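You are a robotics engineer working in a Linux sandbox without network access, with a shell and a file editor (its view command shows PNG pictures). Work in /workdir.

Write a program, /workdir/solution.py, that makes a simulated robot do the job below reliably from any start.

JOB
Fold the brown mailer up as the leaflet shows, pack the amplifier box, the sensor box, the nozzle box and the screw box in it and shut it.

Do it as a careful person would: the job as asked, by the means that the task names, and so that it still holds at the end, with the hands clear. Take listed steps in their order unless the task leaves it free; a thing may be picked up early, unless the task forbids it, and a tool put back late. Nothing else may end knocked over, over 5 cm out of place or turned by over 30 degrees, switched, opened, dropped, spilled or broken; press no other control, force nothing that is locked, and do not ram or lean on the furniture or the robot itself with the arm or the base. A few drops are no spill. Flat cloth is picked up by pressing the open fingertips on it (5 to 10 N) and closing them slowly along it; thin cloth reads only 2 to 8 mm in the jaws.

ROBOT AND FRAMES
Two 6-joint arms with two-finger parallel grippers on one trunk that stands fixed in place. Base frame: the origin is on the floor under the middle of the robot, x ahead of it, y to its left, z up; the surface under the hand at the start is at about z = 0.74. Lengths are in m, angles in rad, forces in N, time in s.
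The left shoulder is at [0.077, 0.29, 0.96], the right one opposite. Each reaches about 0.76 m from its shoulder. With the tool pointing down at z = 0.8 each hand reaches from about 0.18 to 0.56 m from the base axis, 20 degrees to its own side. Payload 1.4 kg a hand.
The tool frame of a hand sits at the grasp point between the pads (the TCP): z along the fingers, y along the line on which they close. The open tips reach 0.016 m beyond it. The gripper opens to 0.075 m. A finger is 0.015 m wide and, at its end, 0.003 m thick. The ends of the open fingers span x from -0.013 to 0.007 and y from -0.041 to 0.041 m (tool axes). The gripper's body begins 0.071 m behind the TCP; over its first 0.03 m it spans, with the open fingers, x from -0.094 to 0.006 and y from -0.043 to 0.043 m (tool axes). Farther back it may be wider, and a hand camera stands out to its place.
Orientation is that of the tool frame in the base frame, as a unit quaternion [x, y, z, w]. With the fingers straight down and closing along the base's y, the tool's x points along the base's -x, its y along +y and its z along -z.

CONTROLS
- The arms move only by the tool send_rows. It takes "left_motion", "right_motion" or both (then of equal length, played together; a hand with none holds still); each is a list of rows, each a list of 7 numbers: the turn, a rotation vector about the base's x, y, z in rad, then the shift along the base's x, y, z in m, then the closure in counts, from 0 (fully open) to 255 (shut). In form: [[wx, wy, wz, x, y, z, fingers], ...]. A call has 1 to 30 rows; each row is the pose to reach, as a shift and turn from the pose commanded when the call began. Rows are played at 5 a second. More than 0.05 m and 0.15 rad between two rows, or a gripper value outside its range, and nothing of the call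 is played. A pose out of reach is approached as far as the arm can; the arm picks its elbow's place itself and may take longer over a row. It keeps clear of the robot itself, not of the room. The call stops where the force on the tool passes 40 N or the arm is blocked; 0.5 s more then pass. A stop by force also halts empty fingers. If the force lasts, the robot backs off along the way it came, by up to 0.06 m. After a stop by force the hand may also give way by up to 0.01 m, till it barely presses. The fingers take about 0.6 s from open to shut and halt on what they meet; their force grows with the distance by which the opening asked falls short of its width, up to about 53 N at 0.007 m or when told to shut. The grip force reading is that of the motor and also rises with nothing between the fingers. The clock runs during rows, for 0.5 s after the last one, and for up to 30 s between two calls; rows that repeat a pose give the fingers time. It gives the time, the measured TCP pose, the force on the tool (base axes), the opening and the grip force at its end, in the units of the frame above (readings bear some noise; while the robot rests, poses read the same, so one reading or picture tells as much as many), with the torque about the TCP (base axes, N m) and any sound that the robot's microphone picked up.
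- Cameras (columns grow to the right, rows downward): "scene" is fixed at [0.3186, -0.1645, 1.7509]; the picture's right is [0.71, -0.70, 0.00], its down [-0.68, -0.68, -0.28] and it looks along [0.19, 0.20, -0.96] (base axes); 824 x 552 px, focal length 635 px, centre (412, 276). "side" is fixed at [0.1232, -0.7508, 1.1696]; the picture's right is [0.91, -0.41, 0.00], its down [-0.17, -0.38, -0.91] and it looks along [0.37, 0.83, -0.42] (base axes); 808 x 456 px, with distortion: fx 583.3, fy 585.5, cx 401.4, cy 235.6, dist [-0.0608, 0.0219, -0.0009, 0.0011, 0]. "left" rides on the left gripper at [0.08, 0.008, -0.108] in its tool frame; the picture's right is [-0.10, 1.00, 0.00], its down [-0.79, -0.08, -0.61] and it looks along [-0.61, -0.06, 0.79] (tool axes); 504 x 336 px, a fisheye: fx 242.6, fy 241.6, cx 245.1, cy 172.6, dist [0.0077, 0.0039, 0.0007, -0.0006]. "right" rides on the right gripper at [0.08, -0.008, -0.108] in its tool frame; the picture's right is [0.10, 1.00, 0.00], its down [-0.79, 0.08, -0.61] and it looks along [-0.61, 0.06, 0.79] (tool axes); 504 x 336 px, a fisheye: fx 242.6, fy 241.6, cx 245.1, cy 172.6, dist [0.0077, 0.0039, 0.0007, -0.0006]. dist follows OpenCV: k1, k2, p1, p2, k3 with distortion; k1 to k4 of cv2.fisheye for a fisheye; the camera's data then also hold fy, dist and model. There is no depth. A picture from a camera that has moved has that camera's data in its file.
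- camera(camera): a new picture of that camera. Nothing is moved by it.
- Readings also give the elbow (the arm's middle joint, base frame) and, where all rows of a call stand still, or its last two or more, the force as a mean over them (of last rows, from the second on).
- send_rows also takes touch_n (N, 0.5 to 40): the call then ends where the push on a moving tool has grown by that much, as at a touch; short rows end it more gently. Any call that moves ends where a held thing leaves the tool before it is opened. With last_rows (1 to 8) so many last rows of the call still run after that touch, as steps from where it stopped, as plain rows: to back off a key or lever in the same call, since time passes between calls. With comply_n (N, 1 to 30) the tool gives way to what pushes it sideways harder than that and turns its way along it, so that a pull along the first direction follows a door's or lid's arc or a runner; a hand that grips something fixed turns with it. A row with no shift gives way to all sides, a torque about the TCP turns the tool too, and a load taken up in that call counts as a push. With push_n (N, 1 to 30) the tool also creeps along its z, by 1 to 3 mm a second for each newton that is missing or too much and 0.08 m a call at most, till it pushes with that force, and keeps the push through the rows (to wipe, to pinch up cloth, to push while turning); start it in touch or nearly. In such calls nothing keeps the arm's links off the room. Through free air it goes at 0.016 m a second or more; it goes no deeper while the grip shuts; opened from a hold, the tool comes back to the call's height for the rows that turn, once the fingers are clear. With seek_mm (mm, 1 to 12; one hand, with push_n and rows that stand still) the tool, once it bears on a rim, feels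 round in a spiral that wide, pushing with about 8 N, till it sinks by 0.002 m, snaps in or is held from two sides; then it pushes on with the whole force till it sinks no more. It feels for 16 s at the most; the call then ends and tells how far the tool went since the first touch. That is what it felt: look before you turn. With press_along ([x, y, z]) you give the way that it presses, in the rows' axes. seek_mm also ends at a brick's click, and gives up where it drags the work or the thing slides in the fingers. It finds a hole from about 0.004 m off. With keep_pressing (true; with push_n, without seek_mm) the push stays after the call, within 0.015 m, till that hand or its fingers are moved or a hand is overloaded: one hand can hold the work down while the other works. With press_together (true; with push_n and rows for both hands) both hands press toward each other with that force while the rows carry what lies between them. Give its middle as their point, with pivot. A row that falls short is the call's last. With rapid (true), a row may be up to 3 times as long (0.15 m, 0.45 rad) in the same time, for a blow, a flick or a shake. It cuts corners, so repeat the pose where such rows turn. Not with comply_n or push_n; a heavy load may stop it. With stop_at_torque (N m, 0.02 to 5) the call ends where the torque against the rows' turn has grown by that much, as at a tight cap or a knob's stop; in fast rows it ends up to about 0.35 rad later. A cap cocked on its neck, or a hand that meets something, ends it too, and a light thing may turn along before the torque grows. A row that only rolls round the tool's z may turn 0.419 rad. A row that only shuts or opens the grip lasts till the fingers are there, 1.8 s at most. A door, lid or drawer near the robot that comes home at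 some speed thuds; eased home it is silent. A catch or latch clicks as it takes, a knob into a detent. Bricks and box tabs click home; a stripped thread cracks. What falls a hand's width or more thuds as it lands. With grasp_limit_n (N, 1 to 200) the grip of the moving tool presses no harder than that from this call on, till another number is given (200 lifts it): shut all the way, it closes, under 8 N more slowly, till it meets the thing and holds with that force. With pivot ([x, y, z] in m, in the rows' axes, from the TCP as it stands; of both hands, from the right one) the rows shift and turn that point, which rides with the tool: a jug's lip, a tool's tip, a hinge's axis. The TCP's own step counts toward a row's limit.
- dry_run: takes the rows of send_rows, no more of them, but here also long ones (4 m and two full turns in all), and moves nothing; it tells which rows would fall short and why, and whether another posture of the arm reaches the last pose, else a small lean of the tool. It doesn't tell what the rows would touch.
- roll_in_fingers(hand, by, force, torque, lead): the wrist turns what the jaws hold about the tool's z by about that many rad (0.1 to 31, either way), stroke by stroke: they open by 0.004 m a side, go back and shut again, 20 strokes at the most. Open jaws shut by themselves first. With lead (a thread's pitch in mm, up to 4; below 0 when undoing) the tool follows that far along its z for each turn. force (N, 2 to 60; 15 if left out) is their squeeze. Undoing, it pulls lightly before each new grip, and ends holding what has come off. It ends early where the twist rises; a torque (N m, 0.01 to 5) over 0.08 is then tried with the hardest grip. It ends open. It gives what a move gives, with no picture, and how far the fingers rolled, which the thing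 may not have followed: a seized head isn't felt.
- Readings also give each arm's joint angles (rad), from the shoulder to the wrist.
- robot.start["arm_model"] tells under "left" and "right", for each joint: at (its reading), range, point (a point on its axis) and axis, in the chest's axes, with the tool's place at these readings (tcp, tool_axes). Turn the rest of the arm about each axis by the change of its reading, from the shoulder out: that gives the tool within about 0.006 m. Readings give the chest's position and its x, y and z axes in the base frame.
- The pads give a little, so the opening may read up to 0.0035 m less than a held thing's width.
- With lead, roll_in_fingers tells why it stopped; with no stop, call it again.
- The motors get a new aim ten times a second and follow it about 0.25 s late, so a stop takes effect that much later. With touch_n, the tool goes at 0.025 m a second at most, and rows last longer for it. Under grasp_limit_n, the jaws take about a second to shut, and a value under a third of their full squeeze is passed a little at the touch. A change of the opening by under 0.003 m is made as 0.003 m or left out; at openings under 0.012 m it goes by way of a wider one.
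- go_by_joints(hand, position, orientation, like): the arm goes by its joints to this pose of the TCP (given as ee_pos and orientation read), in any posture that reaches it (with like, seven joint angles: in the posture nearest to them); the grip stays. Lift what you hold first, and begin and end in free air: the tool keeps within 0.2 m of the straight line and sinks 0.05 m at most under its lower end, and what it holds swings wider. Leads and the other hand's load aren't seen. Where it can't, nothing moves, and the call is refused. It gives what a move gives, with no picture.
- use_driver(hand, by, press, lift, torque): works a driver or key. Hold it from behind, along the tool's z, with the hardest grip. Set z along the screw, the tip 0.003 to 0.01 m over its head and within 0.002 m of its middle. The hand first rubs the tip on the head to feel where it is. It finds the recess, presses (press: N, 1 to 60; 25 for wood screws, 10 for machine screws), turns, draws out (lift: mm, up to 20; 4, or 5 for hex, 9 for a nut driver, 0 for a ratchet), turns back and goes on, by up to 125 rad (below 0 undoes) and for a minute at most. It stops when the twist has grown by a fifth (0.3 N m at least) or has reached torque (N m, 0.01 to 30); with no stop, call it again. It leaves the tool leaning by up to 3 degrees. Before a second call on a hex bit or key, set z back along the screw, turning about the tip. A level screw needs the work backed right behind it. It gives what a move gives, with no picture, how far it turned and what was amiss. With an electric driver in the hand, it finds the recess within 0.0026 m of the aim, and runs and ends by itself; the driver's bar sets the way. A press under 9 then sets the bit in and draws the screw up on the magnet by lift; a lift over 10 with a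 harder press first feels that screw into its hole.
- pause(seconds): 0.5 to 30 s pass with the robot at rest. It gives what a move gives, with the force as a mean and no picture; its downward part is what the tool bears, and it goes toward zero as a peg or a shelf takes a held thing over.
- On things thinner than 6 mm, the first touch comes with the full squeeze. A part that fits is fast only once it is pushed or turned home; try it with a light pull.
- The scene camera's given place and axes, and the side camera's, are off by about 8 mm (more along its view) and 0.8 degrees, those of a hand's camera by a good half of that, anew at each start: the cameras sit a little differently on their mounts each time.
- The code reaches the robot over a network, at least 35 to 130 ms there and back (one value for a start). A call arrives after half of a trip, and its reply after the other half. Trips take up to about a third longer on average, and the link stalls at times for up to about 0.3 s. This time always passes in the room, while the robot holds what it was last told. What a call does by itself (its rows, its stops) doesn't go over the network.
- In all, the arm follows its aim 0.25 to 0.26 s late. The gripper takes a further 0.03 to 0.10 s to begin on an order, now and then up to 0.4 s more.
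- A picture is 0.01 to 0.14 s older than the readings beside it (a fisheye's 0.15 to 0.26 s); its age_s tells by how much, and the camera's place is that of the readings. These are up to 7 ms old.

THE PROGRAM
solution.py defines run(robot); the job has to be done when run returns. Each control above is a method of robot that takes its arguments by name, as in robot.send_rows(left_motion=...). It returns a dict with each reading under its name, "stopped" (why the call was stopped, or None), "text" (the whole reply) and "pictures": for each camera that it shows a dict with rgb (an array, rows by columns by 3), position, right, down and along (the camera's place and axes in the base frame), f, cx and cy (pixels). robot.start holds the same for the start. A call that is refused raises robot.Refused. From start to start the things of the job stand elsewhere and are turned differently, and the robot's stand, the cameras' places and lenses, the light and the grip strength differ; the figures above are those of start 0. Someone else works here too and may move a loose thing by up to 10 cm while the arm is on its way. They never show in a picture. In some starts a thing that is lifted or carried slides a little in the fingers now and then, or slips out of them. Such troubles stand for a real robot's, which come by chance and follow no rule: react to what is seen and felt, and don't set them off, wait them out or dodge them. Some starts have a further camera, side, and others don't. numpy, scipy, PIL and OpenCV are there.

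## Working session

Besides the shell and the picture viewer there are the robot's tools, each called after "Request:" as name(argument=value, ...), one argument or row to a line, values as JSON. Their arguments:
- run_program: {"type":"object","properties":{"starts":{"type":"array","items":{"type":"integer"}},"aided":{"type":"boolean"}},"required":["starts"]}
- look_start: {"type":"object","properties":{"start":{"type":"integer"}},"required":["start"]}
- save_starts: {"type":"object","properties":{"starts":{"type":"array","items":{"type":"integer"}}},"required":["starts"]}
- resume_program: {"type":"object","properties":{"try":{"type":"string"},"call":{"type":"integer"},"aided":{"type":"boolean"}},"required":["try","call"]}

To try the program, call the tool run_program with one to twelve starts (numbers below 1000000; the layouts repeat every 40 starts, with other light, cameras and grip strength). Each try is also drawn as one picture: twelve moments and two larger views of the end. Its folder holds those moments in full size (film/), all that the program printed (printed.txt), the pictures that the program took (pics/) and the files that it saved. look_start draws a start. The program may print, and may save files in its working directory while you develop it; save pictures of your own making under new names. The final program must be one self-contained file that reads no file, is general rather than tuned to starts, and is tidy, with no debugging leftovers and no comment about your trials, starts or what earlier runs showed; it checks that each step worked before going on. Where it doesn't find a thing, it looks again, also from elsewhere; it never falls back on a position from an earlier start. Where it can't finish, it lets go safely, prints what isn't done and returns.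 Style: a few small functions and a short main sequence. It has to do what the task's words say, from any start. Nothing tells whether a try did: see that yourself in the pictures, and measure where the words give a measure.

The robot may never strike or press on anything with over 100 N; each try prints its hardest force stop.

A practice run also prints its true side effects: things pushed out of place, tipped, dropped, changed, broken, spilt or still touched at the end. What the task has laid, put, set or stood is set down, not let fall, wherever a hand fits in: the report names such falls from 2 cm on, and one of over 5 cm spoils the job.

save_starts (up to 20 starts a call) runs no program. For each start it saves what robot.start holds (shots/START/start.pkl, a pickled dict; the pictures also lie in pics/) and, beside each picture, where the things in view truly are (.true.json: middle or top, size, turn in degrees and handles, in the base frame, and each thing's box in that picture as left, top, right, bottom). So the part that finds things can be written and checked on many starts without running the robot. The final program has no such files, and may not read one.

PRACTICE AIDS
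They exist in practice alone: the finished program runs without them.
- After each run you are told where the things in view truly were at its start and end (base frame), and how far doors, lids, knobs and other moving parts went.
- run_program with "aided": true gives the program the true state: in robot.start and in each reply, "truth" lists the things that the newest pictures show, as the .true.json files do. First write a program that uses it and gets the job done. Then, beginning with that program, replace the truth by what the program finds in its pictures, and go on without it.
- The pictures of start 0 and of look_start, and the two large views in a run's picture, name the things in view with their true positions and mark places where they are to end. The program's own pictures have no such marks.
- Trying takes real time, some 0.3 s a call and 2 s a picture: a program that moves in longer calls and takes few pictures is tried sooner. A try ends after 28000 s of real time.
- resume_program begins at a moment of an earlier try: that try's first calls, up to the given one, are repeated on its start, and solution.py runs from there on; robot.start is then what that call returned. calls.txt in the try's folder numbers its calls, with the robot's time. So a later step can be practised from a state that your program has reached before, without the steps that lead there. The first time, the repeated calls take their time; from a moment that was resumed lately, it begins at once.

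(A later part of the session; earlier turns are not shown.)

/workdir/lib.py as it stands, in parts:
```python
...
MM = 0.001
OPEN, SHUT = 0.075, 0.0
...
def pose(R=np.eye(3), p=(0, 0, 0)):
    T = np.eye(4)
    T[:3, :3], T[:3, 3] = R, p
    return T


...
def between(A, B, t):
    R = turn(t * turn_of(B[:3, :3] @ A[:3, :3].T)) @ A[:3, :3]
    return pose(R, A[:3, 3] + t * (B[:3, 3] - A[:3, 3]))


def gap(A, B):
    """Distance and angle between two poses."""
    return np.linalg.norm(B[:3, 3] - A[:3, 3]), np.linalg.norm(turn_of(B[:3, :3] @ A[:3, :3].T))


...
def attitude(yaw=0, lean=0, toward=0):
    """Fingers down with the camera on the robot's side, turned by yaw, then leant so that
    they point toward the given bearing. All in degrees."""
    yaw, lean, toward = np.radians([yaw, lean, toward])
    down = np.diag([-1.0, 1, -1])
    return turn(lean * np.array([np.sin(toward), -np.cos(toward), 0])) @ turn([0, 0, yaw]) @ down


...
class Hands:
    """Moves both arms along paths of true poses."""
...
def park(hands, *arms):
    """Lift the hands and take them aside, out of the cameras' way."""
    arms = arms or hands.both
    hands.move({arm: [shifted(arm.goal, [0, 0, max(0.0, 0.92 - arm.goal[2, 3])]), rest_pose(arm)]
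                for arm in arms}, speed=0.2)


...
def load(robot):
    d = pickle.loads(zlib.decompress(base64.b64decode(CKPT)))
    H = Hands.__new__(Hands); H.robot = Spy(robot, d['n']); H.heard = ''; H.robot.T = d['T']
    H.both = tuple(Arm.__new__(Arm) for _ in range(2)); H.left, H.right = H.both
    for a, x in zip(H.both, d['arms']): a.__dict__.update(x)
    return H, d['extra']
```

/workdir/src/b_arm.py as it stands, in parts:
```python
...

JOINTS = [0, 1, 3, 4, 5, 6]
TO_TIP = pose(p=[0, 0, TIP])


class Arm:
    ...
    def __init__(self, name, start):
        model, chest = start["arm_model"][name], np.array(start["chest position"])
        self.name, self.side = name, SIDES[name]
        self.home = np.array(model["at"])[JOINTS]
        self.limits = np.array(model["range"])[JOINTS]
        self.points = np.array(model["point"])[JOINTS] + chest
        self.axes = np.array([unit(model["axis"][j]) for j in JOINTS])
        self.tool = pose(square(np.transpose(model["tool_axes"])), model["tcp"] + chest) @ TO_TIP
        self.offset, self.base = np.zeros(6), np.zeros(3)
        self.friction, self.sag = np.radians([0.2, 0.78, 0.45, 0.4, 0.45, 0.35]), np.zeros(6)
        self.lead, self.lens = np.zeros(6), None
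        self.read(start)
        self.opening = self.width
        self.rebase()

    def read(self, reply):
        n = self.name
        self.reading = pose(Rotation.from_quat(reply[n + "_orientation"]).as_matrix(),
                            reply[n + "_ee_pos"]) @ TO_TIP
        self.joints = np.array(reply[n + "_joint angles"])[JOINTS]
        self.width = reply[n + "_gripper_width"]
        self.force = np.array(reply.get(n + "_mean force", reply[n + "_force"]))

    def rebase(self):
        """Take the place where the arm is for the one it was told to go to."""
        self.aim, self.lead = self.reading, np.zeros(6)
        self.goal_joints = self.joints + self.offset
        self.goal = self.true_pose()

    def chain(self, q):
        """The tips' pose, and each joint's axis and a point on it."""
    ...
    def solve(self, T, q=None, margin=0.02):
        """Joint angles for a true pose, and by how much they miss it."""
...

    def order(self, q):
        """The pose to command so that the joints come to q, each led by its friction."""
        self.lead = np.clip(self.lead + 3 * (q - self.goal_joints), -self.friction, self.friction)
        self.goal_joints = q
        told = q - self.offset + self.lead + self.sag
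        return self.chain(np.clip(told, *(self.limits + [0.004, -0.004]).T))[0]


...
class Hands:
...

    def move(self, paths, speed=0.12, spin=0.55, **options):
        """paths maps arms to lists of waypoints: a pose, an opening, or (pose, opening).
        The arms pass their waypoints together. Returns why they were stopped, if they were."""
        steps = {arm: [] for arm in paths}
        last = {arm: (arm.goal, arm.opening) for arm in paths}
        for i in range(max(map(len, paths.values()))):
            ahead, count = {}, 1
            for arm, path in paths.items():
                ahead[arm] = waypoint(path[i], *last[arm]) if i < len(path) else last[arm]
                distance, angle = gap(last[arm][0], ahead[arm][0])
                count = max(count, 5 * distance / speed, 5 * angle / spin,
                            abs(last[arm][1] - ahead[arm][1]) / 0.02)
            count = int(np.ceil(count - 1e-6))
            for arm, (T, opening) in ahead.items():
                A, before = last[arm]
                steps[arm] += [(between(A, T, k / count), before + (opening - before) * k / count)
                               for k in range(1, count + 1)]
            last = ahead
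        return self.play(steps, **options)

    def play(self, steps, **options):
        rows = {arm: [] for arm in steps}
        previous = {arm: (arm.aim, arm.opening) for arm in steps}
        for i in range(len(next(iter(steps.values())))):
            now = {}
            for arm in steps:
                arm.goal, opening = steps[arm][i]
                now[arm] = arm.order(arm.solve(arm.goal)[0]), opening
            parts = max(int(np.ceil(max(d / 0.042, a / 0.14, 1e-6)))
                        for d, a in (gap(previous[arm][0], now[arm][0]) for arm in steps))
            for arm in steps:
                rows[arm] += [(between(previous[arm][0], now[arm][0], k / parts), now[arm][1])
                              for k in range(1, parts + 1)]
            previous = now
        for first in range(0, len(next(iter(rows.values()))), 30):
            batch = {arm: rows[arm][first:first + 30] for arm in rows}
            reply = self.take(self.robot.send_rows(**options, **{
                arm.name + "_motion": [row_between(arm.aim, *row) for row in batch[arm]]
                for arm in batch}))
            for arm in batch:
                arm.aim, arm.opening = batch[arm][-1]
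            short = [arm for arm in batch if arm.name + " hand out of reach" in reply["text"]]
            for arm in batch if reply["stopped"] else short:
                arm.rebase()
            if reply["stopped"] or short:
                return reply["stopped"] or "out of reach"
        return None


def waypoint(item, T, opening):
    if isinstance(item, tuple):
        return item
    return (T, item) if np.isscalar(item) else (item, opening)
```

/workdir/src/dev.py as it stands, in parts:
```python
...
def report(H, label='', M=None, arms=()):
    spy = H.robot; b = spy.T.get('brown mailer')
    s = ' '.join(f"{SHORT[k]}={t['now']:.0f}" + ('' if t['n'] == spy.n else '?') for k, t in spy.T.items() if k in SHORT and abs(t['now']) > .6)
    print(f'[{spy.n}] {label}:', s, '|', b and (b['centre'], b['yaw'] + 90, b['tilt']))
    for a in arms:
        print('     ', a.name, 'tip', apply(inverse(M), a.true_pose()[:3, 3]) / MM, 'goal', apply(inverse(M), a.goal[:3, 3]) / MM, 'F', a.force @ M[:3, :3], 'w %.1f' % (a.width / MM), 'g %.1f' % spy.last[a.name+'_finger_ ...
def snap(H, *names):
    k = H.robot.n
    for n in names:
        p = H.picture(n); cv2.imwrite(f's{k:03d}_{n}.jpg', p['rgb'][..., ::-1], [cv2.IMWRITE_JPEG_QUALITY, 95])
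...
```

```bash
cd /workdir; cat src/c_vision.py src/d_calib.py src/dev.py mk.py
```

```text
# ---------------------------------------------------------------- cameras

class View:
    """A picture with its camera's lens and pose."""

    def __init__(self, data, T=None):
        self.data, self.rgb = data, data["rgb"]
        self.given = pose(square(np.c_[data["right"], data["down"], data["along"]]), data["position"])
        self.T = self.given if T is None else T
        colour = self.rgb.astype(np.float32) + 8
        self.grey = cv2.GaussianBlur(colour.mean(2), (0, 0), 0.6)
        self.brown = cv2.GaussianBlur((colour[..., 0] - colour[..., 2]) / colour.sum(2), (0, 0), 0.7)

    def project(self, points, T=None):
        x, y, z = np.moveaxis(apply(inverse(self.T if T is None else T), points), -1, 0)
        d = self.data
        if d.get("model") == "fisheye":
            r = np.hypot(x, y) + 1e-12
            angle = np.arctan2(r, z)
            scale = angle * np.polyval(np.r_[d["dist"][::-1], 1], angle ** 2) / r
            a, b = x * scale, y * scale
        else:
            a, b = x / np.maximum(z, 0.01), y / np.maximum(z, 0.01)
            if "dist" in d:
                k1, k2, p1, p2, k3 = d["dist"]
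                r2 = np.minimum(a * a + b * b, 2)
                scale = np.polyval([k3, k2, k1, 1], r2)
                a, b = (a * scale + 2 * p1 * a * b + p2 * (r2 + 2 * a * a),
                        b * scale + p1 * (r2 + 2 * b * b) + 2 * p2 * a * b)
        return np.stack([d["cx"] + d["f"] * a, d["cy"] + d.get("fy", d["f"]) * b], -1)

    def inside(self, pixels, border=3):
        height, width = self.grey.shape
        return ((pixels > border) & (pixels < [width - border, height - border])).all(-1)

    def sample(self, image, pixels):
        return map_coordinates(image, [pixels[..., 1] - 0.5, pixels[..., 0] - 0.5], order=1, mode="nearest")

    def plan(self, image, xs, ys, z=TABLE):
        """The picture as seen from straight above, on a level plane: rows are x, columns y."""
        x, y = np.meshgrid(xs, ys, indexing="ij")
        pixels = (self.project(np.stack([x, y, np.full_like(x, z)], -1)) - 0.5).astype(np.float32)
        return cv2.remap(image, pixels[..., 0], pixels[..., 1], cv2.INTER_LINEAR)


def nudge(T, x):
    return pose(turn(x[:3]) @ T[:3, :3], T[:3, 3] + x[3:])


# ---------------------------------------------------------------- the flat blank

HALF_OUTLINE = MM * np.array([
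    (-101.5, 0), (-104, 6.5), (-111.7, 9.5), (-111.7, 90), (-110, 90), (-108, 116), (-94, 140.5),
    (-61, 140.5), (-57, 136), (-57, 91.5), (-55.3, 91.5), (-55.3, 152.5), (-51.5, 153),
    (-48.8, 214.5), (-37, 214.5), (-37, 217.5), (-21, 217.5), (-21, 214.5), (21, 214.5),
    (21, 217.5), (37, 217.5), (37, 214.5), (48.8, 214.5), (51.5, 153), (55.3, 152.5),
    (55.3, 91.5), (57, 91.5), (57, 136), (61, 140.5), (94, 140.5), (108, 116), (110, 90),
    (112, 90), (112, 83), (114.5, 83), (117, 94), (122, 104), (131, 114), (143, 123), (159, 132),
    (194, 132), (209.5, 84.5), (217, 83), (217, 78.5), (250, 78.5), (263.5, 73), (270, 58), (270, 0)])
OUTLINE = np.r_[HALF_OUTLINE, HALF_OUTLINE[-2:0:-1] * [1, -1]]


def within(polygon, point):
    """How far a point lies inside a polygon; below zero outside."""
    return cv2.pointPolygonTest(np.float32(polygon / MM), tuple(map(float, point / MM)), True) * MM


def rim_points(polygon, step=0.004):
    """Points along a polygon's longer sides, with their outward normals."""
    found = []
    for a, b in zip(polygon, np.roll(polygon, -1, 0)):
        length, along = np.linalg.norm(b - a), unit(b - a)
        normal = np.array([-along[1], along[0]])
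        if length > 0.012:
            found += [np.r_[a + along * t, normal] for t in np.arange(0.003, length - 0.002, step)]
    found = np.array([f for f in found if within(polygon, f[:2] + 0.006 * f[2:]) < -0.003])
    return found[:, :2], found[:, 2:]


RIM, RIM_NORMALS = rim_points(OUTLINE)


def rim_hits(view, camera, reach):
    """Where brown ends near the blank's outline, for a camera pose in the blank's frame."""
    facing = ((camera[:2, 3] - RIM) * RIM_NORMALS).sum(1) > 0
    points = np.c_[RIM, np.where(facing, 0.0005, CARD)]
    pixels = view.project(points, camera)
    out = np.c_[RIM_NORMALS, np.zeros(len(RIM))] * MM
    along = view.project(points + np.cross(out, [0, 0, 1]), camera) - pixels
    normals = along[:, ::-1] * [1, -1] / np.linalg.norm(along, axis=1)[:, None]
    normals *= np.sign((normals * (view.project(points + out, camera) - pixels)).sum(1))[:, None]
    offsets = np.arange(-reach - 2, reach + 2.01, 0.25)
    line = pixels[:, None] + normals[:, None] * offsets[None, :, None]
    brown, grey = view.sample(view.brown, line), view.sample(view.grey, line)
    fall = (brown[:, :-16] - brown[:, 16:] > 0.07) & (grey[:, 16:] > 0.6 * grey[:, :-16])
    slope = (brown[:, 5:-11] - brown[:, 11:-5]) * fall
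    good = (slope.max(1) > 0) & view.inside(pixels)
    hits = pixels + normals * offsets[slope.argmax(1) + 8][:, None]
    return points[good], hits[good], normals[good]


def fit_outline(view, camera, place, size, reaches):
    """Fit the numbers x so that the outline, seen from place(camera, x), lies on the picture's.
    Returns the camera's pose in the blank's frame and how many points agree."""
    for reach in reaches:
        points, hits, normals = rim_hits(view, camera, reach)
        if len(points) < 30:
            return camera, 0
        fit = least_squares(lambda x: ((view.project(points, place(camera, x)) - hits) * normals).sum(1),
                            np.zeros(size), loss="cauchy", f_scale=max(0.5, reach / 5), x_scale="jac")
        camera = place(camera, fit.x)
    return camera, int((np.abs(fit.fun) < 1).sum())


def slide(camera, x):
    return pose(turn([0, 0, x[2]]), [x[0], x[1], 0]) @ camera


def find_blank(view):
    """The flat blank's pose in a picture from above, or None."""
    cell, half = 0.004, 72
    xs, ys = np.arange(-0.15, 1.0, cell), np.arange(-0.7, 0.7, cell)
    bright = view.grey > 0.45 * np.median(view.grey[view.grey > np.percentile(view.grey, 50)])
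    brown = view.plan(np.clip((view.brown - 0.09) / 0.05, -1, 1).astype(np.float32) * bright, xs, ys)
    best = -np.inf, None
    for yaw in np.radians(np.arange(0, 360, 4)):
        shape = np.zeros((2 * half + 1,) * 2, np.float32)
        corners = OUTLINE @ turn([0, 0, yaw])[:2, :2].T / cell + half
        cv2.fillPoly(shape, [np.int32(np.round(corners[:, ::-1]))], 1)
        shape = 2 * shape - cv2.dilate(shape, np.ones((13, 13)))
        _, score, _, (j, i) = cv2.minMaxLoc(cv2.matchTemplate(brown, shape, cv2.TM_CCORR))
        if score > best[0]:
            best = score, flat(xs[i + half], ys[j + half], yaw)
    camera, agree = fit_outline(view, inverse(best[1]) @ view.T, slide, 3, (10, 6, 4))
    return view.T @ inverse(camera) if agree > 60 else None


# ---------------------------------------------------------------- calibration

APEX = np.array([0.0045, 0.0025, 0.0])
LOOKS = [(0, 0, 0, 30, 40), (50, 35, -60, 0, 90), (-40, 30, -120, 20, 100), (-75, 45, -90, -10, 60),
         (-30, 40, -20, -30, -20), (40, 25, 30, -20, -40), (85, 15, -90, 10, -10), (0, 40, -70, 50, -30),
         (-55, 10, 60, -10, 110), (20, 20, 150, 0, 130)]


def rest_pose(arm):
    return pose(attitude(), [0.24, 0.44 * arm.side, 0.95])


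def park(hands, *arms):
    """Lift the hands and take them aside, out of the cameras' way."""
    arms = arms or hands.both
    hands.move({arm: [shifted(arm.goal, [0, 0, max(0.0, 0.92 - arm.goal[2, 3])]), rest_pose(arm)]
                for arm in arms}, speed=0.2)


def find_apex(views, guess):
    """The pixel of a fingertip's point, which stays dark in all of a hand's pictures."""
    grey = np.median([v.grey for v in views], 0)
    column, row = np.int32(guess)
    patch = cv2.resize(grey[row - 16:row + 20, column - 16:column + 16], None, fx=8, fy=8,
                       interpolation=cv2.INTER_CUBIC)
    dark = patch < (np.percentile(patch, 4) + np.percentile(patch, 70)) / 2
    _, labels, stats, _ = cv2.connectedComponentsWithStats(np.uint8(dark))
    rows, columns = np.nonzero(labels == 1 + stats[1:, cv2.CC_STAT_AREA].argmax())
    top = rows < rows.min() + 12
    return np.array([column - 16 + (columns[top].mean() + 0.5) / 8, row - 16 + rows.min() / 8])


def fit_lens(views, nominal):
    """The hand camera's true pose on the hand, from where it sees the open fingertips."""
    tips = np.array([APEX * [1, s, 1] + [0, s * OPEN / 2, 0] for s in (-1, 1)])
    seen = np.array([find_apex(views, p) for p in views[0].project(tips, nominal)])
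    fit = least_squares(lambda x: np.r_[(views[0].project(tips, nudge(nominal, x)) - seen).ravel() / 0.3,
                                        x[:3] / 0.004, x[3:] / 0.003], np.zeros(6))
    return nudge(nominal, fit.x)


def look_poses(arm, blank):
    """Varied poses from which the hand's camera sees the blank."""
    for yaw, lean, toward, dx, dy in LOOKS:
        place = [min(blank[0, 3], 0.44) + dx * MM, blank[1, 3] + dy * MM * arm.side, TABLE + 0.09]
        for back in np.arange(0, 0.13, 0.02):
            T = pose(attitude(yaw * arm.side, lean, toward * arm.side),
                     place + back * np.array([-0.5, arm.side, 0]))
            if arm.solve(T, arm.home, margin=0.08)[1] < MM:
                yield T
                break


def survey(hands, arm, blank):
    """Look at the blank from many postures. Returns the joints and camera pose for each."""
    views, shots, lags = [], [], []
    friction, arm.friction = arm.friction, np.zeros(6)
    for T in look_poses(arm, blank):
        before = arm.goal_joints
        try:
            hands.jump(arm, T)
        except hands.robot.Refused:
            arm.goal_joints = before
            continue
        view = View(hands.picture(arm.name))
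        views.append(view)
        lags.append(arm.goal_joints - arm.offset - arm.joints)
        nominal = inverse(arm.reading) @ view.given
        guess = inverse(blank) @ view.given
        if shots:
            guess = inverse(blank) @ drift @ view.given
        camera, agree = fit_outline(view, guess, slide, 3, (30, 18))
        camera, agree = fit_outline(view, camera, nudge, 6, (14, 8, 4, 3, 2))
        if agree > 90:
            shots.append((arm.joints, camera))
            drift = blank @ camera @ inverse(view.given)
    if len(shots) < 4:
        raise Failed(f"the {arm.name} camera did not see the blank often enough")
    arm.friction = 0.9 * (friction + 2 * np.median(np.abs(lags), 0)) / 3
    arm.lens = fit_lens(views, nominal)
    return shots


def fit_arms(arms, shots, blank):
    """Fit both arms' joint offsets and the blank's pose to the surveys."""
    def residuals(x):
        place = flat(*x[:3])
        out = [(x[:3] - start) / [0.02, 0.02, 0.05]]
        for arm, e in zip(arms, x[3:].reshape(2, -1)):
            out += [e[:6] / 0.025, e[6:9] / 0.002, e[9:12] / 0.005, e[12:] / 0.0007]
            for joints, camera in shots[arm]:
                seen = place @ camera @ inverse(arm.lens) @ pose(turn(e[9:12]), e[12:])
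                told = shifted(arm.chain(joints + e[:6])[0], e[6:9])
                out += [(seen[:3, 3] - told[:3, 3]) / 0.0011, turn_of(seen[:3, :3] @ told[:3, :3].T) / 0.006]
        return np.concatenate(out)

    start = np.r_[blank[:2, 3], yaw_of(blank)]
    x = least_squares(residuals, np.r_[start, np.zeros(30)], loss="soft_l1", f_scale=1.5).x
    for arm, e in zip(arms, x[3:].reshape(2, -1)):
        arm.goal_joints = arm.goal_joints - arm.offset + e[:6]
        arm.offset, arm.base = e[:6], e[6:9]
        arm.lens = inverse(pose(turn(e[9:12]), e[12:])) @ arm.lens
        arm.goal = arm.forward(arm.goal_joints)
    return flat(*x[:3])


def calibrate(hands):
    """Use the blank as a target to correct the arms and the scene camera.
    Returns the blank's pose and the scene camera's."""
    for arm in hands.both:
        hands.jump(arm, rest_pose(arm))
    scene = View(hands.picture("scene"))
    blank = find_blank(scene)
    if blank is None:
        raise Failed("the blank was not found")
    shots = {}
    for arm in hands.both:
        shots[arm] = survey(hands, arm, blank)
        hands.jump(arm, rest_pose(arm))
    true_blank = fit_arms(hands.both, shots, blank)
    camera, _ = fit_outline(scene, inverse(blank) @ scene.T, nudge, 6, (4, 3, 2))
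    return true_blank, true_blank @ camera


# ---- dev only
import pickle, base64, zlib
np.set_printoptions(precision=1, suppress=True, linewidth=200)
class Spy:
    def __init__(s, robot, n=0):
        s.r, s.n, s.start, s.Refused, s.T, s.log, s.last = robot, n, robot.start, robot.Refused, {}, [], robot.start
        s.note(robot.start)
    def note(s, r):
        for t in r.get('truth', []): s.T[t['name'].replace('brown mailer ', '')] = dict(t, n=s.n)
    def __getattr__(s, k):
        def f(**a):
            s.n += 1
            r = getattr(s.r, k)(**a); s.note(r)
            if 'left_force' in r: s.last = r
            if r.get('stopped'): print('  STOP', s.n, k, r['stopped'])
            odd = [l for l in r['text'].split('\n') if k != 'camera' and not l.startswith(('left_', 'right_', 'chest', 'time_s', 'left joints', 'right joints'))]
            if odd: print('  TXT', s.n, odd)
            return r
        return f
SHORT = {'front wall':'F','back wall':'B','lid':'lid','tuck flap':'flap'}
for _s in ('left','right'):
    for _a,_b in (('front ear','fe'),('back ear','be'),('outer wall','o'),('wall top','t'),('inner wall','i'),('lid wing','w')): SHORT[_s+' '+_a]=_s[0].upper()+_b
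def true_mailer(spy):
    b = spy.T['brown mailer']; return flat(*b['centre'][:2], np.radians(b['yaw'] + 90))
def report(H, label='', M=None, arms=()):
    spy = H.robot; b = spy.T.get('brown mailer')
    s = ' '.join(f"{SHORT[k]}={t['now']:.0f}" + ('' if t['n'] == spy.n else '?') for k, t in spy.T.items() if k in SHORT and abs(t['now']) > .6)
    print(f'[{spy.n}] {label}:', s, '|', b and (b['centre'], b['yaw'] + 90, b['tilt']))
    for a in arms:
        print('     ', a.name, 'tip', apply(inverse(M), a.true_pose()[:3, 3]) / MM, 'goal', apply(inverse(M), a.goal[:3, 3]) / MM, 'F', a.force @ M[:3, :3], 'w %.1f' % (a.width / MM), 'g %.1f' % spy.last[a.name+'_finger_force'], 'rot %.1f' % np.degrees(gap(a.goal, a.true_pose())[1]))
def snap(H, *names):
    k = H.robot.n
    for n in names:
        p = H.picture(n); cv2.imwrite(f's{k:03d}_{n}.jpg', p['rgb'][..., ::-1], [cv2.IMWRITE_JPEG_QUALITY, 95])
def save(H, name, **extra):
    d = dict(n=H.robot.n, arms=[a.__dict__ for a in H.both], extra=extra, T=H.robot.T)
    pickle.dump(d, open(f'ck_{name}.pkl', 'wb')); print('checkpoint', name, H.robot.n)
def load(robot):
    d = pickle.loads(zlib.decompress(base64.b64decode(CKPT)))
    H = Hands.__new__(Hands); H.robot = Spy(robot, d['n']); H.heard = ''; H.robot.T = d['T']
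    H.both = tuple(Arm.__new__(Arm) for _ in range(2)); H.left, H.right = H.both
    for a, x in zip(H.both, d['arms']): a.__dict__.update(x)
    return H, d['extra']
# usage: mk.py exp.py [checkpoint.pkl]
import sys,glob,base64,zlib,pickle
s=''.join(open(f).read() for f in sorted(glob.glob('/workdir/src/[a-z]_*.py')))
open('/workdir/lib.py','w').write(s+open('/workdir/src/dev.py').read())
if len(sys.argv)>1:
    s+=open('/workdir/src/dev.py').read()
    if len(sys.argv)>2:
        b=open(sys.argv[2],'rb').read(); s+=f"CKPT={base64.b64encode(zlib.compress(b))!r}\n"; print('resume at call',pickle.loads(b)['n'])
    s+=open(sys.argv[1]).read(); compile(s,'s','exec'); open('/workdir/solution.py','w').write(s)
```

View /workdir/start0/pics/000_scene.png

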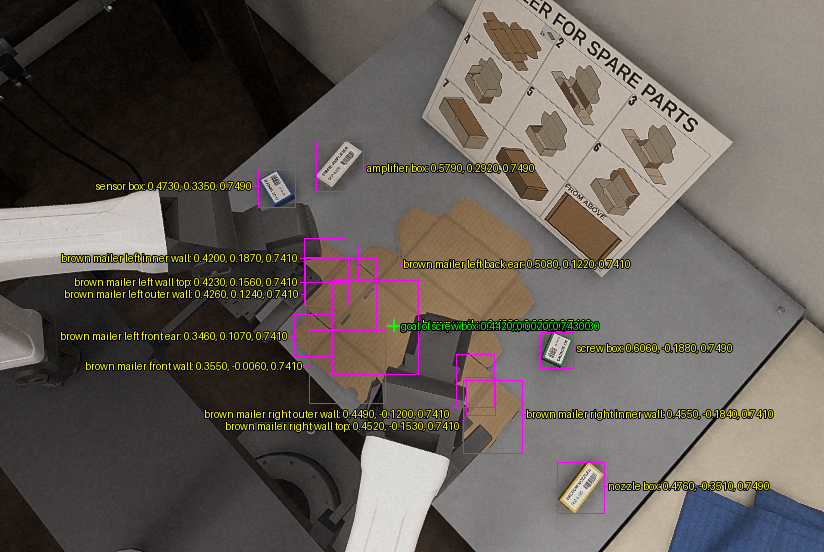

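```bash
cd /workdir; cat exp.py; cat geo.py mont.py; cat runs/026_start8/printed.txt | grep -v TXT | tail -20; ls v
```

```text
def run(robot):
    H,X=load(robot); L,R=H.both; M=X['M']; log=[]
    P=lambda u,v,z,*att,w=0: M@pose(attitude(*att),MM*np.array([u,v,z]))@pose(p=[0,w*MM,0])
    for a in H.both:
        s=a.side
        for att in ((0,10,-90*s),(-60*s,25,-40*s)):
            H.move({a:[(P(0,120*s,50,*att),SHUT),P(0,120*s,0,*att)]},speed=.15)
            for d in ((0,0,-15),(0,0,-40),(15,0,-45),(-15,0,-45),(0,20,-45),(0,-20,-45),(0,0,-10)):
                H.move({a:[P(d[0],120*s+d[1],d[2],*att)]*3},speed=.08)
                r=H.robot.last; n=a.name
                q,_=a.solve(shifted(a.aim,a.base))
                log.append(dict(side=s,cmd=q-a.offset,q=a.joints,F=np.array(r[n+'_force']),T=np.array(r[n+'_ft_torque']),chain=a.chain(a.joints)))
            H.move({a:[P(0,120*s,50,*att)]},speed=.15)
        park(H,a)
    pickle.dump(log,open('stiff.pkl','wb')); print(H.robot.last['text'])
import numpy as np, cv2, json, pickle
def project(p, X):
    X=np.asarray(X,float); d=X-np.asarray(p['position'])
    x=d@np.asarray(p['right']); y=d@np.asarray(p['down']); z=d@np.asarray(p['along'])
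    f=p['f']; fy=p.get('fy',f); m=p.get('model')
    if m=='fisheye':
        r=np.hypot(x,y)+1e-12; th=np.arctan2(r,z); k=p['dist']; t2=th*th
        s=th*(1+t2*(k[0]+t2*(k[1]+t2*(k[2]+t2*k[3]))))/r
        a,b=x*s,y*s
    else:
        a,b=x/z,y/z
        if 'dist' in p:
            k1,k2,p1,p2,k3=p['dist']; r2=a*a+b*b; s=1+r2*(k1+r2*(k2+r2*k3))
            a,b=a*s+2*p1*a*b+p2*(r2+2*a*a), b*s+p1*(r2+2*b*b)+2*p2*a*b
    return np.stack([p['cx']+f*a,p['cy']+fy*b],-1)
def truth(i):
    T={}
    for c in ['scene','side','left','right']:
        try: d=json.load(open(f'/workdir/shots/{i}/pics/000_{c}.true.json'))
        except Exception: continue
        for t in d['things']: T[t['name']]=t
    return T
def start(i): return pickle.load(open(f'/workdir/shots/{i}/start.pkl','rb'))
import sys,glob
from PIL import Image, ImageDraw
def mont(files,out,cols=3,w=560,crop=None):
    ims=[Image.open(f).convert('RGB') for f in files]
    if crop: ims=[m.crop(crop) for m in ims]
    h=max(int(m.height*w/m.width) for m in ims)
    W=Image.new('RGB',(cols*w,-(-len(ims)//cols)*h))
    for i,(m,f) in enumerate(zip(ims,files)):
        m=m.resize((w,int(m.height*w/m.width)),Image.LANCZOS); ImageDraw.Draw(m).text((4,4),f.split('/')[-1],fill=(255,255,0))
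        W.paste(m,((i%cols)*w,(i//cols)*h))
    W.save(out)
if __name__=='__main__':
    cols=int(sys.argv[1]); w=int(sys.argv[2]); a=sys.argv[3:]; crop=None
    if ',' in a[0]: crop=tuple(map(int,a[0].split(','))); a=a[1:]
    mont(a,'/workdir/v/m.png',cols,w,crop)
left_ee_pos: [0.2445, 0.4429, 0.964]
left_orientation: [0.008, 1.0, 0.018, 0.009]
left_force: [0.1, -0.1, -0.6]
left_ft_torque: [-0.02, 0.01, 0.01]
left_gripper_width: 0.0
left_finger_force: 0.1
left_joint angles: [-0.543, -0.04, 0.0, 1.927, 1.222, 1.593, -0.559]
left_elbow: [0.0679, 0.305, 1.2239]
right_ee_pos: [0.238, -0.4378, 0.96]
right_orientation: [0.024, 1.0, 0.005, -0.005]
right_force: [-1.5, 4.0, -2.5]
right_ft_torque: [-0.1, -0.06, -0.09]
right_gripper_width: 0.0
right_finger_force: 0.0
right_joint angles: [-0.565, -0.021, 0.0, 1.927, 1.25, 1.566, -0.518]
right_elbow: [0.0721, -0.3079, 1.2242]
right joints allow a turn about the tool's z of: [2.793, -1.571]
chest position: [0.0001, 0.0002, 0.9599]
chest axes: [[1.0, 0.0, 0.0], [0.0, 1.0, 0.0], [0.0, 0.0, 1.0]]
stops so far: 6, the hardest at 47 N
a.png
b.png
c.png
m.png
```

```bash
cd /workdir; cat > t.py <<'E'
import pickle,numpy as np
np.set_printoptions(precision=2,suppress=True,linewidth=200)
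L=pickle.load(open('runs/026_start8/stiff.pkl','rb'))
D=[];Tq=[]
for l in L:
    T,ax,pt=l['chain']; tcp=T[:3,3]-0.016*T[:3,2]
    J=np.r_[np.cross(ax,tcp-pt).T,ax.T]
    tau=J.T@np.r_[l['F'],l['T']]
    d=np.degrees(l['q']-l['cmd'])
    print(l['side'],l['F'],d,tau)
    if np.abs(d).max()>0.8: D.append(d);Tq.append(tau)
D=np.radians(D);Tq=np.array(Tq)
for j in range(6):
    A=np.c_[D[:,j],np.ones(len(D))]; c=np.linalg.lstsq(A,Tq[:,j],rcond=None)[0]
    print(j,c,np.std(A@c-Tq[:,j]))
E
python3 t.py
```

```text
1 [-2.5  0.3  8.2] [-1.25 -1.74 -0.77  3.92 -0.9  -0.64] [ 0.38 -2.27 -0.34  0.88 -0.3   0.01]
1 [-6.1  5.9 22.3] [-1.76 -4.93 -1.19  7.82 -2.11 -0.64] [-0.9  -6.4  -0.89  2.2  -0.33 -0.11]
1 [-6.7  4.  20.9] [-1.53 -4.54 -0.96 11.12 -3.71 -0.02] [-0.2  -5.93 -0.56  2.46 -0.63 -0.01]
1 [ 3.7  5.1 20.5] [-2.92 -3.66 -2.86  7.92 -3.09 -1.06] [-2.3  -7.39 -4.15  0.05 -0.02 -0.04]
1 [-4.9  1.2 20.4] [-1.19 -4.48 -1.55  7.38 -6.34  1.19] [ 0.36 -6.2  -1.56  1.54 -1.16  0.24]
1 [-3.8  9.2 23.9] [-3.38 -4.88 -1.58 11.36 -1.1  -1.48] [-2.42 -7.23 -1.48  2.23  0.22 -0.29]
1 [ 4.3 -1.9  2.4] [-1.08  0.61 -1.25  3.21 -0.92  0.59] [-0.17 -1.64 -2.14 -0.92 -0.04  0.18]
1 [-6.3  3.7 17. ] [-1.28 -2.88 -0.67  4.23 -0.9   0.38] [-0.17 -4.33 -0.52  0.67  0.18  0.11]
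1 [ 0.2 -1.1  2.5] [-1.27  0.79  0.01  1.45 -1.54 -0.21] [ 0.34 -1.   -0.85 -0.31 -0.05 -0.03]
1 [ 2.1 -1.4  0.9] [-1.25  0.8  -0.06  1.55 -1.36 -0.12] [ 0.11 -0.73 -1.18 -0.55  0.   -0.06]
1 [-7.   6.1 29.8] [-1.6  -5.07 -1.62 -1.89  0.79 -1.32] [-0.73 -9.31 -3.22 -1.06  0.79 -0.34]
1 [-11.5   2.9  28.5] [-0.38 -5.13 -0.79 -1.52 -3.42  0.97] [ 1.01 -8.49 -2.02 -0.45 -0.35  0.18]
1 [-9.7  8.1 26.8] [-1.96 -5.28 -0.75 -0.5   2.7  -1.55] [-1.01 -8.08 -1.45  0.09  1.07 -0.28]
1 [ 4.4 -2.5  0.3] [-1.01  1.16 -1.27 -3.37 -0.9  -0.31] [-0.05 -1.17 -2.3  -1.23  0.09 -0.05]
-1 [-1.  -1.5  9.4] [ 0.78 -1.76 -1.8   3.16  1.67 -2.76] [-0.27 -3.12 -1.04  0.69 -0.14 -0.05]
-1 [-6.6 -4.9 22.4] [ 0.38 -4.78 -2.3   7.08  0.76 -2.76] [-0.5  -6.83 -1.06  2.42 -0.52 -0.05]
-1 [-6.  -3.8 19.5] [ 0.82 -4.3  -2.09 10.57 -0.58 -2.06] [-0.28 -5.89 -0.73  2.45 -0.54  0.03]
-1 [ 4.  -6.  19.4] [-0.74 -3.56 -3.75  6.85 -0.63 -3.61] [-2.69 -7.33 -3.95  0.22  0.11 -0.15]
-1 [ -3.4 -10.6  22.6] [-1.33 -4.97 -2.13  9.85  1.49 -3.99] [-2.99 -7.1  -1.36  2.4   0.45 -0.37]
-1 [ 1.   1.1 17.8] [ 1.2  -3.26 -3.24  7.09 -3.05 -1.2 ] [ 0.13 -6.76 -3.53  0.29 -0.99  0.32]
-1 [-1.9 -2.1  2.3] [ 0.38  0.45 -0.89  2.03  0.26 -3.05] [-0.34 -0.48  0.42  0.53  0.06 -0.14]
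-1 [-3.8 -2.6 15.3] [ 1.03 -3.06 -0.79  1.21  2.11 -1.74] [-0.21 -4.58 -1.43  0.18  0.11  0.05]
-1 [-12.8  -6.1  32.4] [ 1.03 -6.52 -1.01  4.13  2.28 -1.74] [ 0.32 -9.2  -1.41  0.98  0.02  0.09]
-1 [1.6 1.9 4.9] [ 1.15  0.17  0.01 -0.51  1.23 -2.05] [ 0.35 -2.14 -1.96 -0.7  -0.03 -0.05]
-1 [-1.1 -0.8  3.6] [ 1.19  0.26  0.17 -0.77  1.15 -2.01] [-0.13 -1.01 -0.21  0.08  0.17  0.01]
-1 [-0.2 -0.1  2.8] [ 1.17  0.14  0.11 -0.65  1.12 -2.16] [-0.02 -0.86 -0.41  0.01  0.15 -0.05]
-1 [-0.3 -0.7  2.8] [ 1.11  0.25  0.02 -0.62  1.03 -2.11] [-0.14 -0.92 -0.4  -0.07  0.   -0.04]
-1 [-4.8 -3.9 11.2] [ 0.86 -1.69 -0.06 -1.75  1.63 -2.68] [-0.45 -3.05 -0.12  0.53  0.19  0.01]
0 [20.52 -0.3 ] 0.8422453498801805
1 [67.28 -1.61] 0.8398420492637935
2 [44.38 -0.51] 0.8208031062251164
3 [12.07 -0.2 ] 0.6440838137081031
4 [8.62 0.01] 0.32282486165904206
5 [3.65 0.06] 0.13409570853072084
```

```bash
cd /workdir; cat > t.py <<'E'
import pickle,numpy as np
np.set_printoptions(precision=2,suppress=True,linewidth=200)
L=pickle.load(open('runs/026_start8/stiff.pkl','rb'))
ck=pickle.load(open('runs/007_start8/ck_cal.pkl','rb'))
off={a['side']:a['offset'] for a in ck['arms']}
D=[];Tq=[]
for l in L:
    T,ax,pt=l['chain']; tcp=T[:3,3]-0.016*T[:3,2]
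    J=np.r_[np.cross(ax,tcp-pt).T,ax.T]
    tau=J.T@np.r_[l['F'],l['T']]
    d=l['q']-l['cmd']-off[l['side']]
    D.append(d);Tq.append(tau)
D=np.array(D);Tq=np.array(Tq)
for j in range(6):
    A=np.c_[D[:,j],np.ones(len(D))]; c=np.linalg.lstsq(A,Tq[:,j],rcond=None)[0]
    print(j,c,np.std(A@c-Tq[:,j]))
for a in ck['arms']: print(np.degrees(a['friction']),np.degrees(a['offset']))
E
python3 t.py
```

```text
0 [71.26  0.06] 0.266590565881548
1 [65.7  -1.07] 0.8669478157463776
2 [42.06 -0.54] 0.8491148291555176
3 [12.05 -0.11] 0.615174272539317
4 [13.01  0.  ] 0.22062582190730123
5 [10.24  0.01] 0.06774641941702805
[0.2  0.76 0.48 0.38 0.41 0.27] [-1.22  0.84 -0.08  1.54 -1.45 -0.2 ]
[0.23 0.71 0.52 0.35 0.44 0.35] [ 1.14  0.22  0.13 -0.73  1.07 -2.09]
```

```bash
cd /workdir; python3 - <<'E'
s=open('src/b_arm.py').read()
s=s.replace('''JOINTS = [0, 1, 3, 4, 5, 6]
''','''JOINTS = [0, 1, 3, 4, 5, 6]
STIFFNESS = np.array([78.0, 75, 65, 11, 11, 10])
SLACK = np.zeros(3)
''')
s=s.replace('''        self.aim, self.lead = self.reading, np.zeros(6)
''','''        self.aim, self.lead, self.push = self.reading, np.zeros(6), SLACK
''')
s=s.replace('''    def order(self, q):
        """The pose to command so that the joints come to q, each led by its friction."""
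        self.lead = np.clip(self.lead + 3 * (q - self.goal_joints), -self.friction, self.friction)
        self.goal_joints = q
        told = q - self.offset + self.lead + self.sag
''','''    def order(self, q, push=SLACK):
        """The pose to command so that the soft joints come to q and the tips push as asked."""
        self.lead = np.clip(self.lead + 3 * (q - self.goal_joints), -self.friction, self.friction)
        self.goal_joints, self.push = q, push
        tips, axes, points = self.chain(q)
        told = q - self.offset + self.lead + np.cross(axes, tips[:3, 3] - points) @ push / STIFFNESS
''')
s=s.replace("self.friction, self.sag = np.radians([0.2, 0.78, 0.45, 0.4, 0.45, 0.35]), np.zeros(6)","self.friction = np.radians([0.2, 0.78, 0.45, 0.4, 0.45, 0.35])")
a=s.index('    def move(self, paths'); b=s.index('    def play(')
s=s[:a]+'''    def move(self, paths, speed=0.12, spin=0.55, **options):
        """paths maps arms to lists of waypoints. A waypoint is a pose, an opening, a push, or a
        tuple of such; what it leaves out stays. The arms pass their waypoints together.
        Returns why they were stopped, if they were."""
        steps = {arm: [] for arm in paths}
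        last = {arm: (arm.goal, arm.opening, arm.push) for arm in paths}
        for i in range(max(map(len, paths.values()))):
            ahead, count = {}, 1
            for arm, path in paths.items():
                ahead[arm] = waypoint(path[i], last[arm]) if i < len(path) else last[arm]
                (A, a, f), (B, b, g) = last[arm], ahead[arm]
                distance, angle = gap(A, B)
                count = max(count, 5 * distance / speed, 5 * angle / spin, abs(b - a) / 0.02,
                            np.linalg.norm(g - f) / 4)
            count = int(np.ceil(count - 1e-6))
            for arm in paths:
                (A, a, f), (B, b, g) = last[arm], ahead[arm]
                steps[arm] += [(between(A, B, t), a + (b - a) * t, f + (g - f) * t)
                               for t in np.arange(1, count + 1) / count]
            last = ahead
        return self.play(steps, **options)

'''+s[b:]
s=s.replace('''                arm.goal, opening = steps[arm][i]
                now[arm] = arm.order(arm.solve(arm.goal)[0]), opening''','''                arm.goal, opening, push = steps[arm][i]
                now[arm] = arm.order(arm.solve(arm.goal)[0], push), opening''')
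a=s.index('def waypoint(')
s=s[:a]+'''def waypoint(item, last):
    state = list(last)
    for part in item if isinstance(item, tuple) else (item,):
        state[(1, 2, 0)[np.ndim(part)]] = part
    return tuple(state)


'''
open('src/b_arm.py','w').write(s)
d=open('src/dev.py').read()
d=d.replace("'left joints', 'right joints'))","'left joints', 'right joints', 'stops so far'))")
d=d.replace("for a, x in zip(H.both, d['arms']): a.__dict__.update(x)","for a, x in zip(H.both, d['arms']): a.push = SLACK; a.__dict__.update(x)")
open('src/dev.py','w').write(d)
E
rm src/kin.py
cat > exp.py <<'E'
def run(robot):
    H,X=load(robot); L,R=H.both; M=X['M']
    P=lambda u,v,z,*att,w=0: M@pose(attitude(*att),MM*np.array([u,v,z]))@pose(p=[0,w*MM,0])
    F=lambda *f: M[:3,:3]@np.array(f,float)
    def at(a,th,out=0,up=0):
        s=a.side; t=np.radians(th)
        return P(0,s*(158.1+56.4*np.cos(t)+out),1.5+56.4*np.sin(t)-1.5+up,0,8,-90*s,w=-37.5*s)
    H.move({a:[(at(a,0,5,40),OPEN)] for a in H.both},speed=.2)
    H.move({a:[at(a,0,5,0),F(0,0,-2)] for a in H.both},speed=.08)
    report(H,'down',M,H.both)
    H.move({a:[(at(a,0),F(0,-8*a.side,-1))] for a in H.both},speed=.08)
    report(H,'squeeze',M,H.both)
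    for lo,hi in ((0,30),(30,60),(60,90)):
        H.move({a:[(at(a,th),F(0,-8*a.side*np.cos(np.radians(th)),-8*np.sin(np.radians(th)))) for th in range(lo+10,hi+1,10)] for a in H.both},speed=.06)
        snap(H,'side')
        report(H,'arc %d'%hi,M,H.both)
    H.move({a:[SLACK,at(a,90,0,40)] for a in H.both},speed=.08)
    park(H); snap(H,'scene'); report(H,'end')
E
python3 mk.py exp.py runs/007_start8/ck_cal.pkl
```

```text
resume at call 45
```

Request:
resume_program(
  try="007_start8",
  call=45,
  aided=true,
)

```text
start 8: the program ran to its end; ended at 50 s after 12 calls; force stops 0; side effects: none; picture: runs/027_start8/film.png
truly, at the start (base frame, m): brown mailer middle [0.401, 0.007, 0.741], turned -88.0 degrees; amplifier box middle [0.462, 0.265, 0.749], turned 133.0 degrees; brown mailer inside top [0.405, 0.007, 0.743], turned -88.0 degrees; sensor box middle [0.324, 0.325, 0.749], turned 123.0 degrees; nozzle box middle [0.532, -0.334, 0.749], turned -128.0 degrees; screw box middle [0.513, -0.239, 0.749], turned -66.0 degrees; brown mailer left front ear middle [0.315, 0.118, 0.741], turned to -0.0 degrees (shut 90.0, open 0.0); brown mailer left wall top middle [0.396, 0.162, 0.741], turned to 0.0 degrees (shut 90.0, open 0.0); brown mailer left inner wall middle [0.395, 0.194, 0.741], turned to 0.0 degrees (shut 90.0, open 0.0); brown mailer left outer wall middle [0.397, 0.13, 0.741], turned to -0.0 degrees (shut 90.0, open 0.0); brown mailer front wall middle [0.318, 0.005, 0.741], turned to 0.0 degrees (shut 90.0, open 0.0); brown mailer left back ear middle [0.479, 0.123, 0.741], turned to 0.0 degrees (shut 90.0, open 0.0); brown mailer back wall middle [0.484, 0.01, 0.741], turned to -0.0 degrees (shut 90.0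, open 0.0); blue t-shirt middle [0.478, -0.602, 0.73], its own corners (two of the hem, then the upper outer ends) [[0.555, -0.418, 0.722], [0.627, -0.493, 0.722], [0.454, -0.602, 0.733], [0.508, -0.618, 0.729]], the middle of its top edge [0.684, -0.715, 0.732], 29% lying open; brown mailer right front ear middle [0.322, -0.109, 0.741], turned to -0.0 degrees (shut 90.0, open 0.0); brown mailer left lid wing middle [0.562, 0.115, 0.741], turned to 0.0 degrees (shut 90.0, open 0.0)
truly, at the end (base frame, m): brown mailer middle [0.401, 0.012, 0.742], turned -88.0 degrees; amplifier box middle [0.462, 0.265, 0.749], turned 133.0 degrees; brown mailer inside top [0.405, 0.012, 0.743], turned -88.0 degrees; sensor box middle [0.324, 0.325, 0.749], turned 123.0 degrees; nozzle box middle [0.532, -0.334, 0.749], turned -128.0 degrees; screw box middle [0.513, -0.239, 0.749], turned -66.0 degrees; brown mailer left inner wall middle [0.396, 0.199, 0.742], turned to -0.6 degrees (shut 90.0, open 0.0); brown mailer left wall top middle [0.397, 0.167, 0.742], turned to -0.7 degrees (shut 90.0, open 0.0); blue t-shirt middle [0.478, -0.602, 0.73], its own corners (two of the hem, then the upper outer ends) [[0.555, -0.418, 0.722], [0.627, -0.493, 0.722], [0.454, -0.602, 0.733], [0.508, -0.618, 0.729]], the middle of its top edge [0.684, -0.715, 0.732], 29% lying open; brown mailer right inner wall middle [0.406, -0.174, 0.742], turned to -1.0 degrees (shut 90.0, open 0.0); brown mailer left front ear middle [0.317, 0.124, 0.742], turned to 0.0 degrees (shut 90.0, open 0.0); brown mailer left outer wall middle [0.398, 0.135, 0.742], turned to 0.6 degrees (shut 90.0, open 0.0); brown mailer right wall top middle [0.406, -0.143, 0.742], turned to 0.5 degrees (shut 90.0, open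 0.0); brown mailer right front ear middle [0.323, -0.104, 0.742], turned to 0.0 degrees (shut 90.0, open 0.0); brown mailer right outer wall middle [0.405, -0.11, 0.742], turned to 0.2 degrees (shut 90.0, open 0.0); spare lead coupler middle [0.238, 0.848, 0.807], turned 0.0 degrees
truly, parts that move: brown mailer left front ear turns from 90 (shut) to 0 (open) degrees: -0 at the start, -0 to -0 on the way, 0 at the end; brown mailer left wall top turns from 90 (shut) to 0 (open) degrees: 0 at the start, -0.7 to 14.3 on the way, -0.7 at the end; brown mailer left inner wall turns from 90 (shut) to 0 (open) degrees: 0 at the start, -0.6 to 13.8 on the way, -0.6 at the end; brown mailer left outer wall turns from 90 (shut) to 0 (open) degrees: -0 at the start, -0 to 5.6 on the way, 0.6 at the end; brown mailer front wall turns from 90 (shut) to 0 (open) degrees: 0 at the start, 0 to 0 on the way, 0 at the end; brown mailer left back ear turns from 90 (shut) to 0 (open) degrees: 0 at the start, 0 to 0 on the way, 0 at the end; brown mailer back wall turns from 90 (shut) to 0 (open) degrees: -0 at the start, -0 to -0 on the way, -0 at the end; brown mailer right front ear turns from 90 (shut) to 0 (open) degrees: -0 at the start, -0 to -0 on the way, 0 at the end
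[47] down:  | ([0.401, 0.007, 0.741], 2.0, 0)
      left tip [ -3.3 183.7   1.6] goal [  0.  182.4   5.2] F [-4.   0.4  3.5] w 75.0 g 0.1 rot 0.7
      right tip [  -3.5 -184.1    2.3] goal [   0.  -182.4    5.2] F [-4.1 -1.2  4.5] w 75.0 g 0.0 rot 0.6
[48] squeeze:  | ([0.404, 0.004, 0.742], 2.0, 0)
      left tip [  2.6 171.    3.9] goal [  0.  177.4   5.2] F [-5.6  9.   1.3] w 75.0 g 0.2 rot 1.5
      right tip [  -4.1 -176.6    3.2] goal [   0.  -177.4    5.2] F [-0.8 -9.3 -0.5] w 75.0 g 0.6 rot 0.6
[50] arc 30: Lt=8 Li=7 Lo=4 Ri=6 Rt=7 Ro=4 | ([0.402, 0.006, 0.741], 2.0, 0)
      left tip [ -0.6 169.9  25.5] goal [  0.  169.8  33.4] F [-0.2  6.3 -1.9] w 75.0 g 0.3 rot 0.6
      right tip [  -4.7 -171.8   23.8] goal [   0.  -169.8   33.4] F [-0.2 -7.7 -2.3] w 75.0 g 0.3 rot 1.2
[52] arc 60: Lt=14 Li=14 Lo=6 Ri=14 Rt=15 Ro=5 | ([0.401, 0.006, 0.741], 2.0, 0)
      left tip [ -2.6 163.6  38.5] goal [  0.  149.2  54.1] F [ 0.5  5.5 -1.4] w 75.0 g 0.5 rot 3.6
      right tip [  -4.3 -165.2   38.9] goal [   0.  -149.2   54.1] F [-1.  -7.6 -0.4] w 75.0 g 0.2 rot 3.5
[54] arc 90: Lt=-1 Ri=-1 | ([0.401, 0.012, 0.742], 2.0, 0)
      left tip [ -4.5 134.4  41.7] goal [  0.  121.   61.6] F [ 0.6  1.1 -0.5] w 75.0 g 0.0 rot 3.7
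      right tip [  -6.8 -134.1   39.6] goal [   0.  -121.    61.6] F [ 0.6 -0.5 -0.1] w 75.0 g 0.0 rot 3.9
[57] end: Lt=-1 Ri=-1 | ([0.401, 0.012, 0.742], 2.0, 0)
```

```bash
cd /workdir
cat > exp.py <<'E'
def run(robot):
    H,X=load(robot); L,R=H.both; M=X['M']
    P=lambda u,v,z,*att,w=0: M@pose(attitude(*att),MM*np.array([u,v,z]))@pose(p=[0,w*MM,0])
    F=lambda *f: M[:3,:3]@np.array(f,float)
    def at(a,th,out=0,up=0):
        s=a.side; t=np.radians(th)
        return P(0,s*(151.3+6.8*np.cos(t/2)+56.4*np.cos(t)+out),6.8*np.sin(t/2)+56.4*np.sin(t)+up,0,6,-90*s,w=-37.5*s)
    def f(a,th,N=13):
        d=np.radians(max(th-11,th*.3)); return F(0,-N*a.side*np.cos(d),-N*np.sin(d))
    H.move({a:[(at(a,0,5,40),OPEN)] for a in H.both},speed=.2)
    H.move({a:[at(a,0,5,0),F(0,0,-2),(at(a,0),F(0,-6*a.side,-2)),f(a,0)] for a in H.both},speed=.08)
    report(H,'squeeze',M,H.both)
    H.move({a:[(at(a,th),f(a,th)) for th in range(10,71,10)] for a in H.both},speed=.06)
    report(H,'arc',M,H.both); snap(H,'side','left')
    H.move({a:[SLACK,at(a,70,30,30)] for a in H.both},speed=.08)
    park(H); snap(H,'scene'); report(H,'end')
E
python3 mk.py exp.py runs/007_start8/ck_cal.pkl
```

```text
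resume at call 45
```

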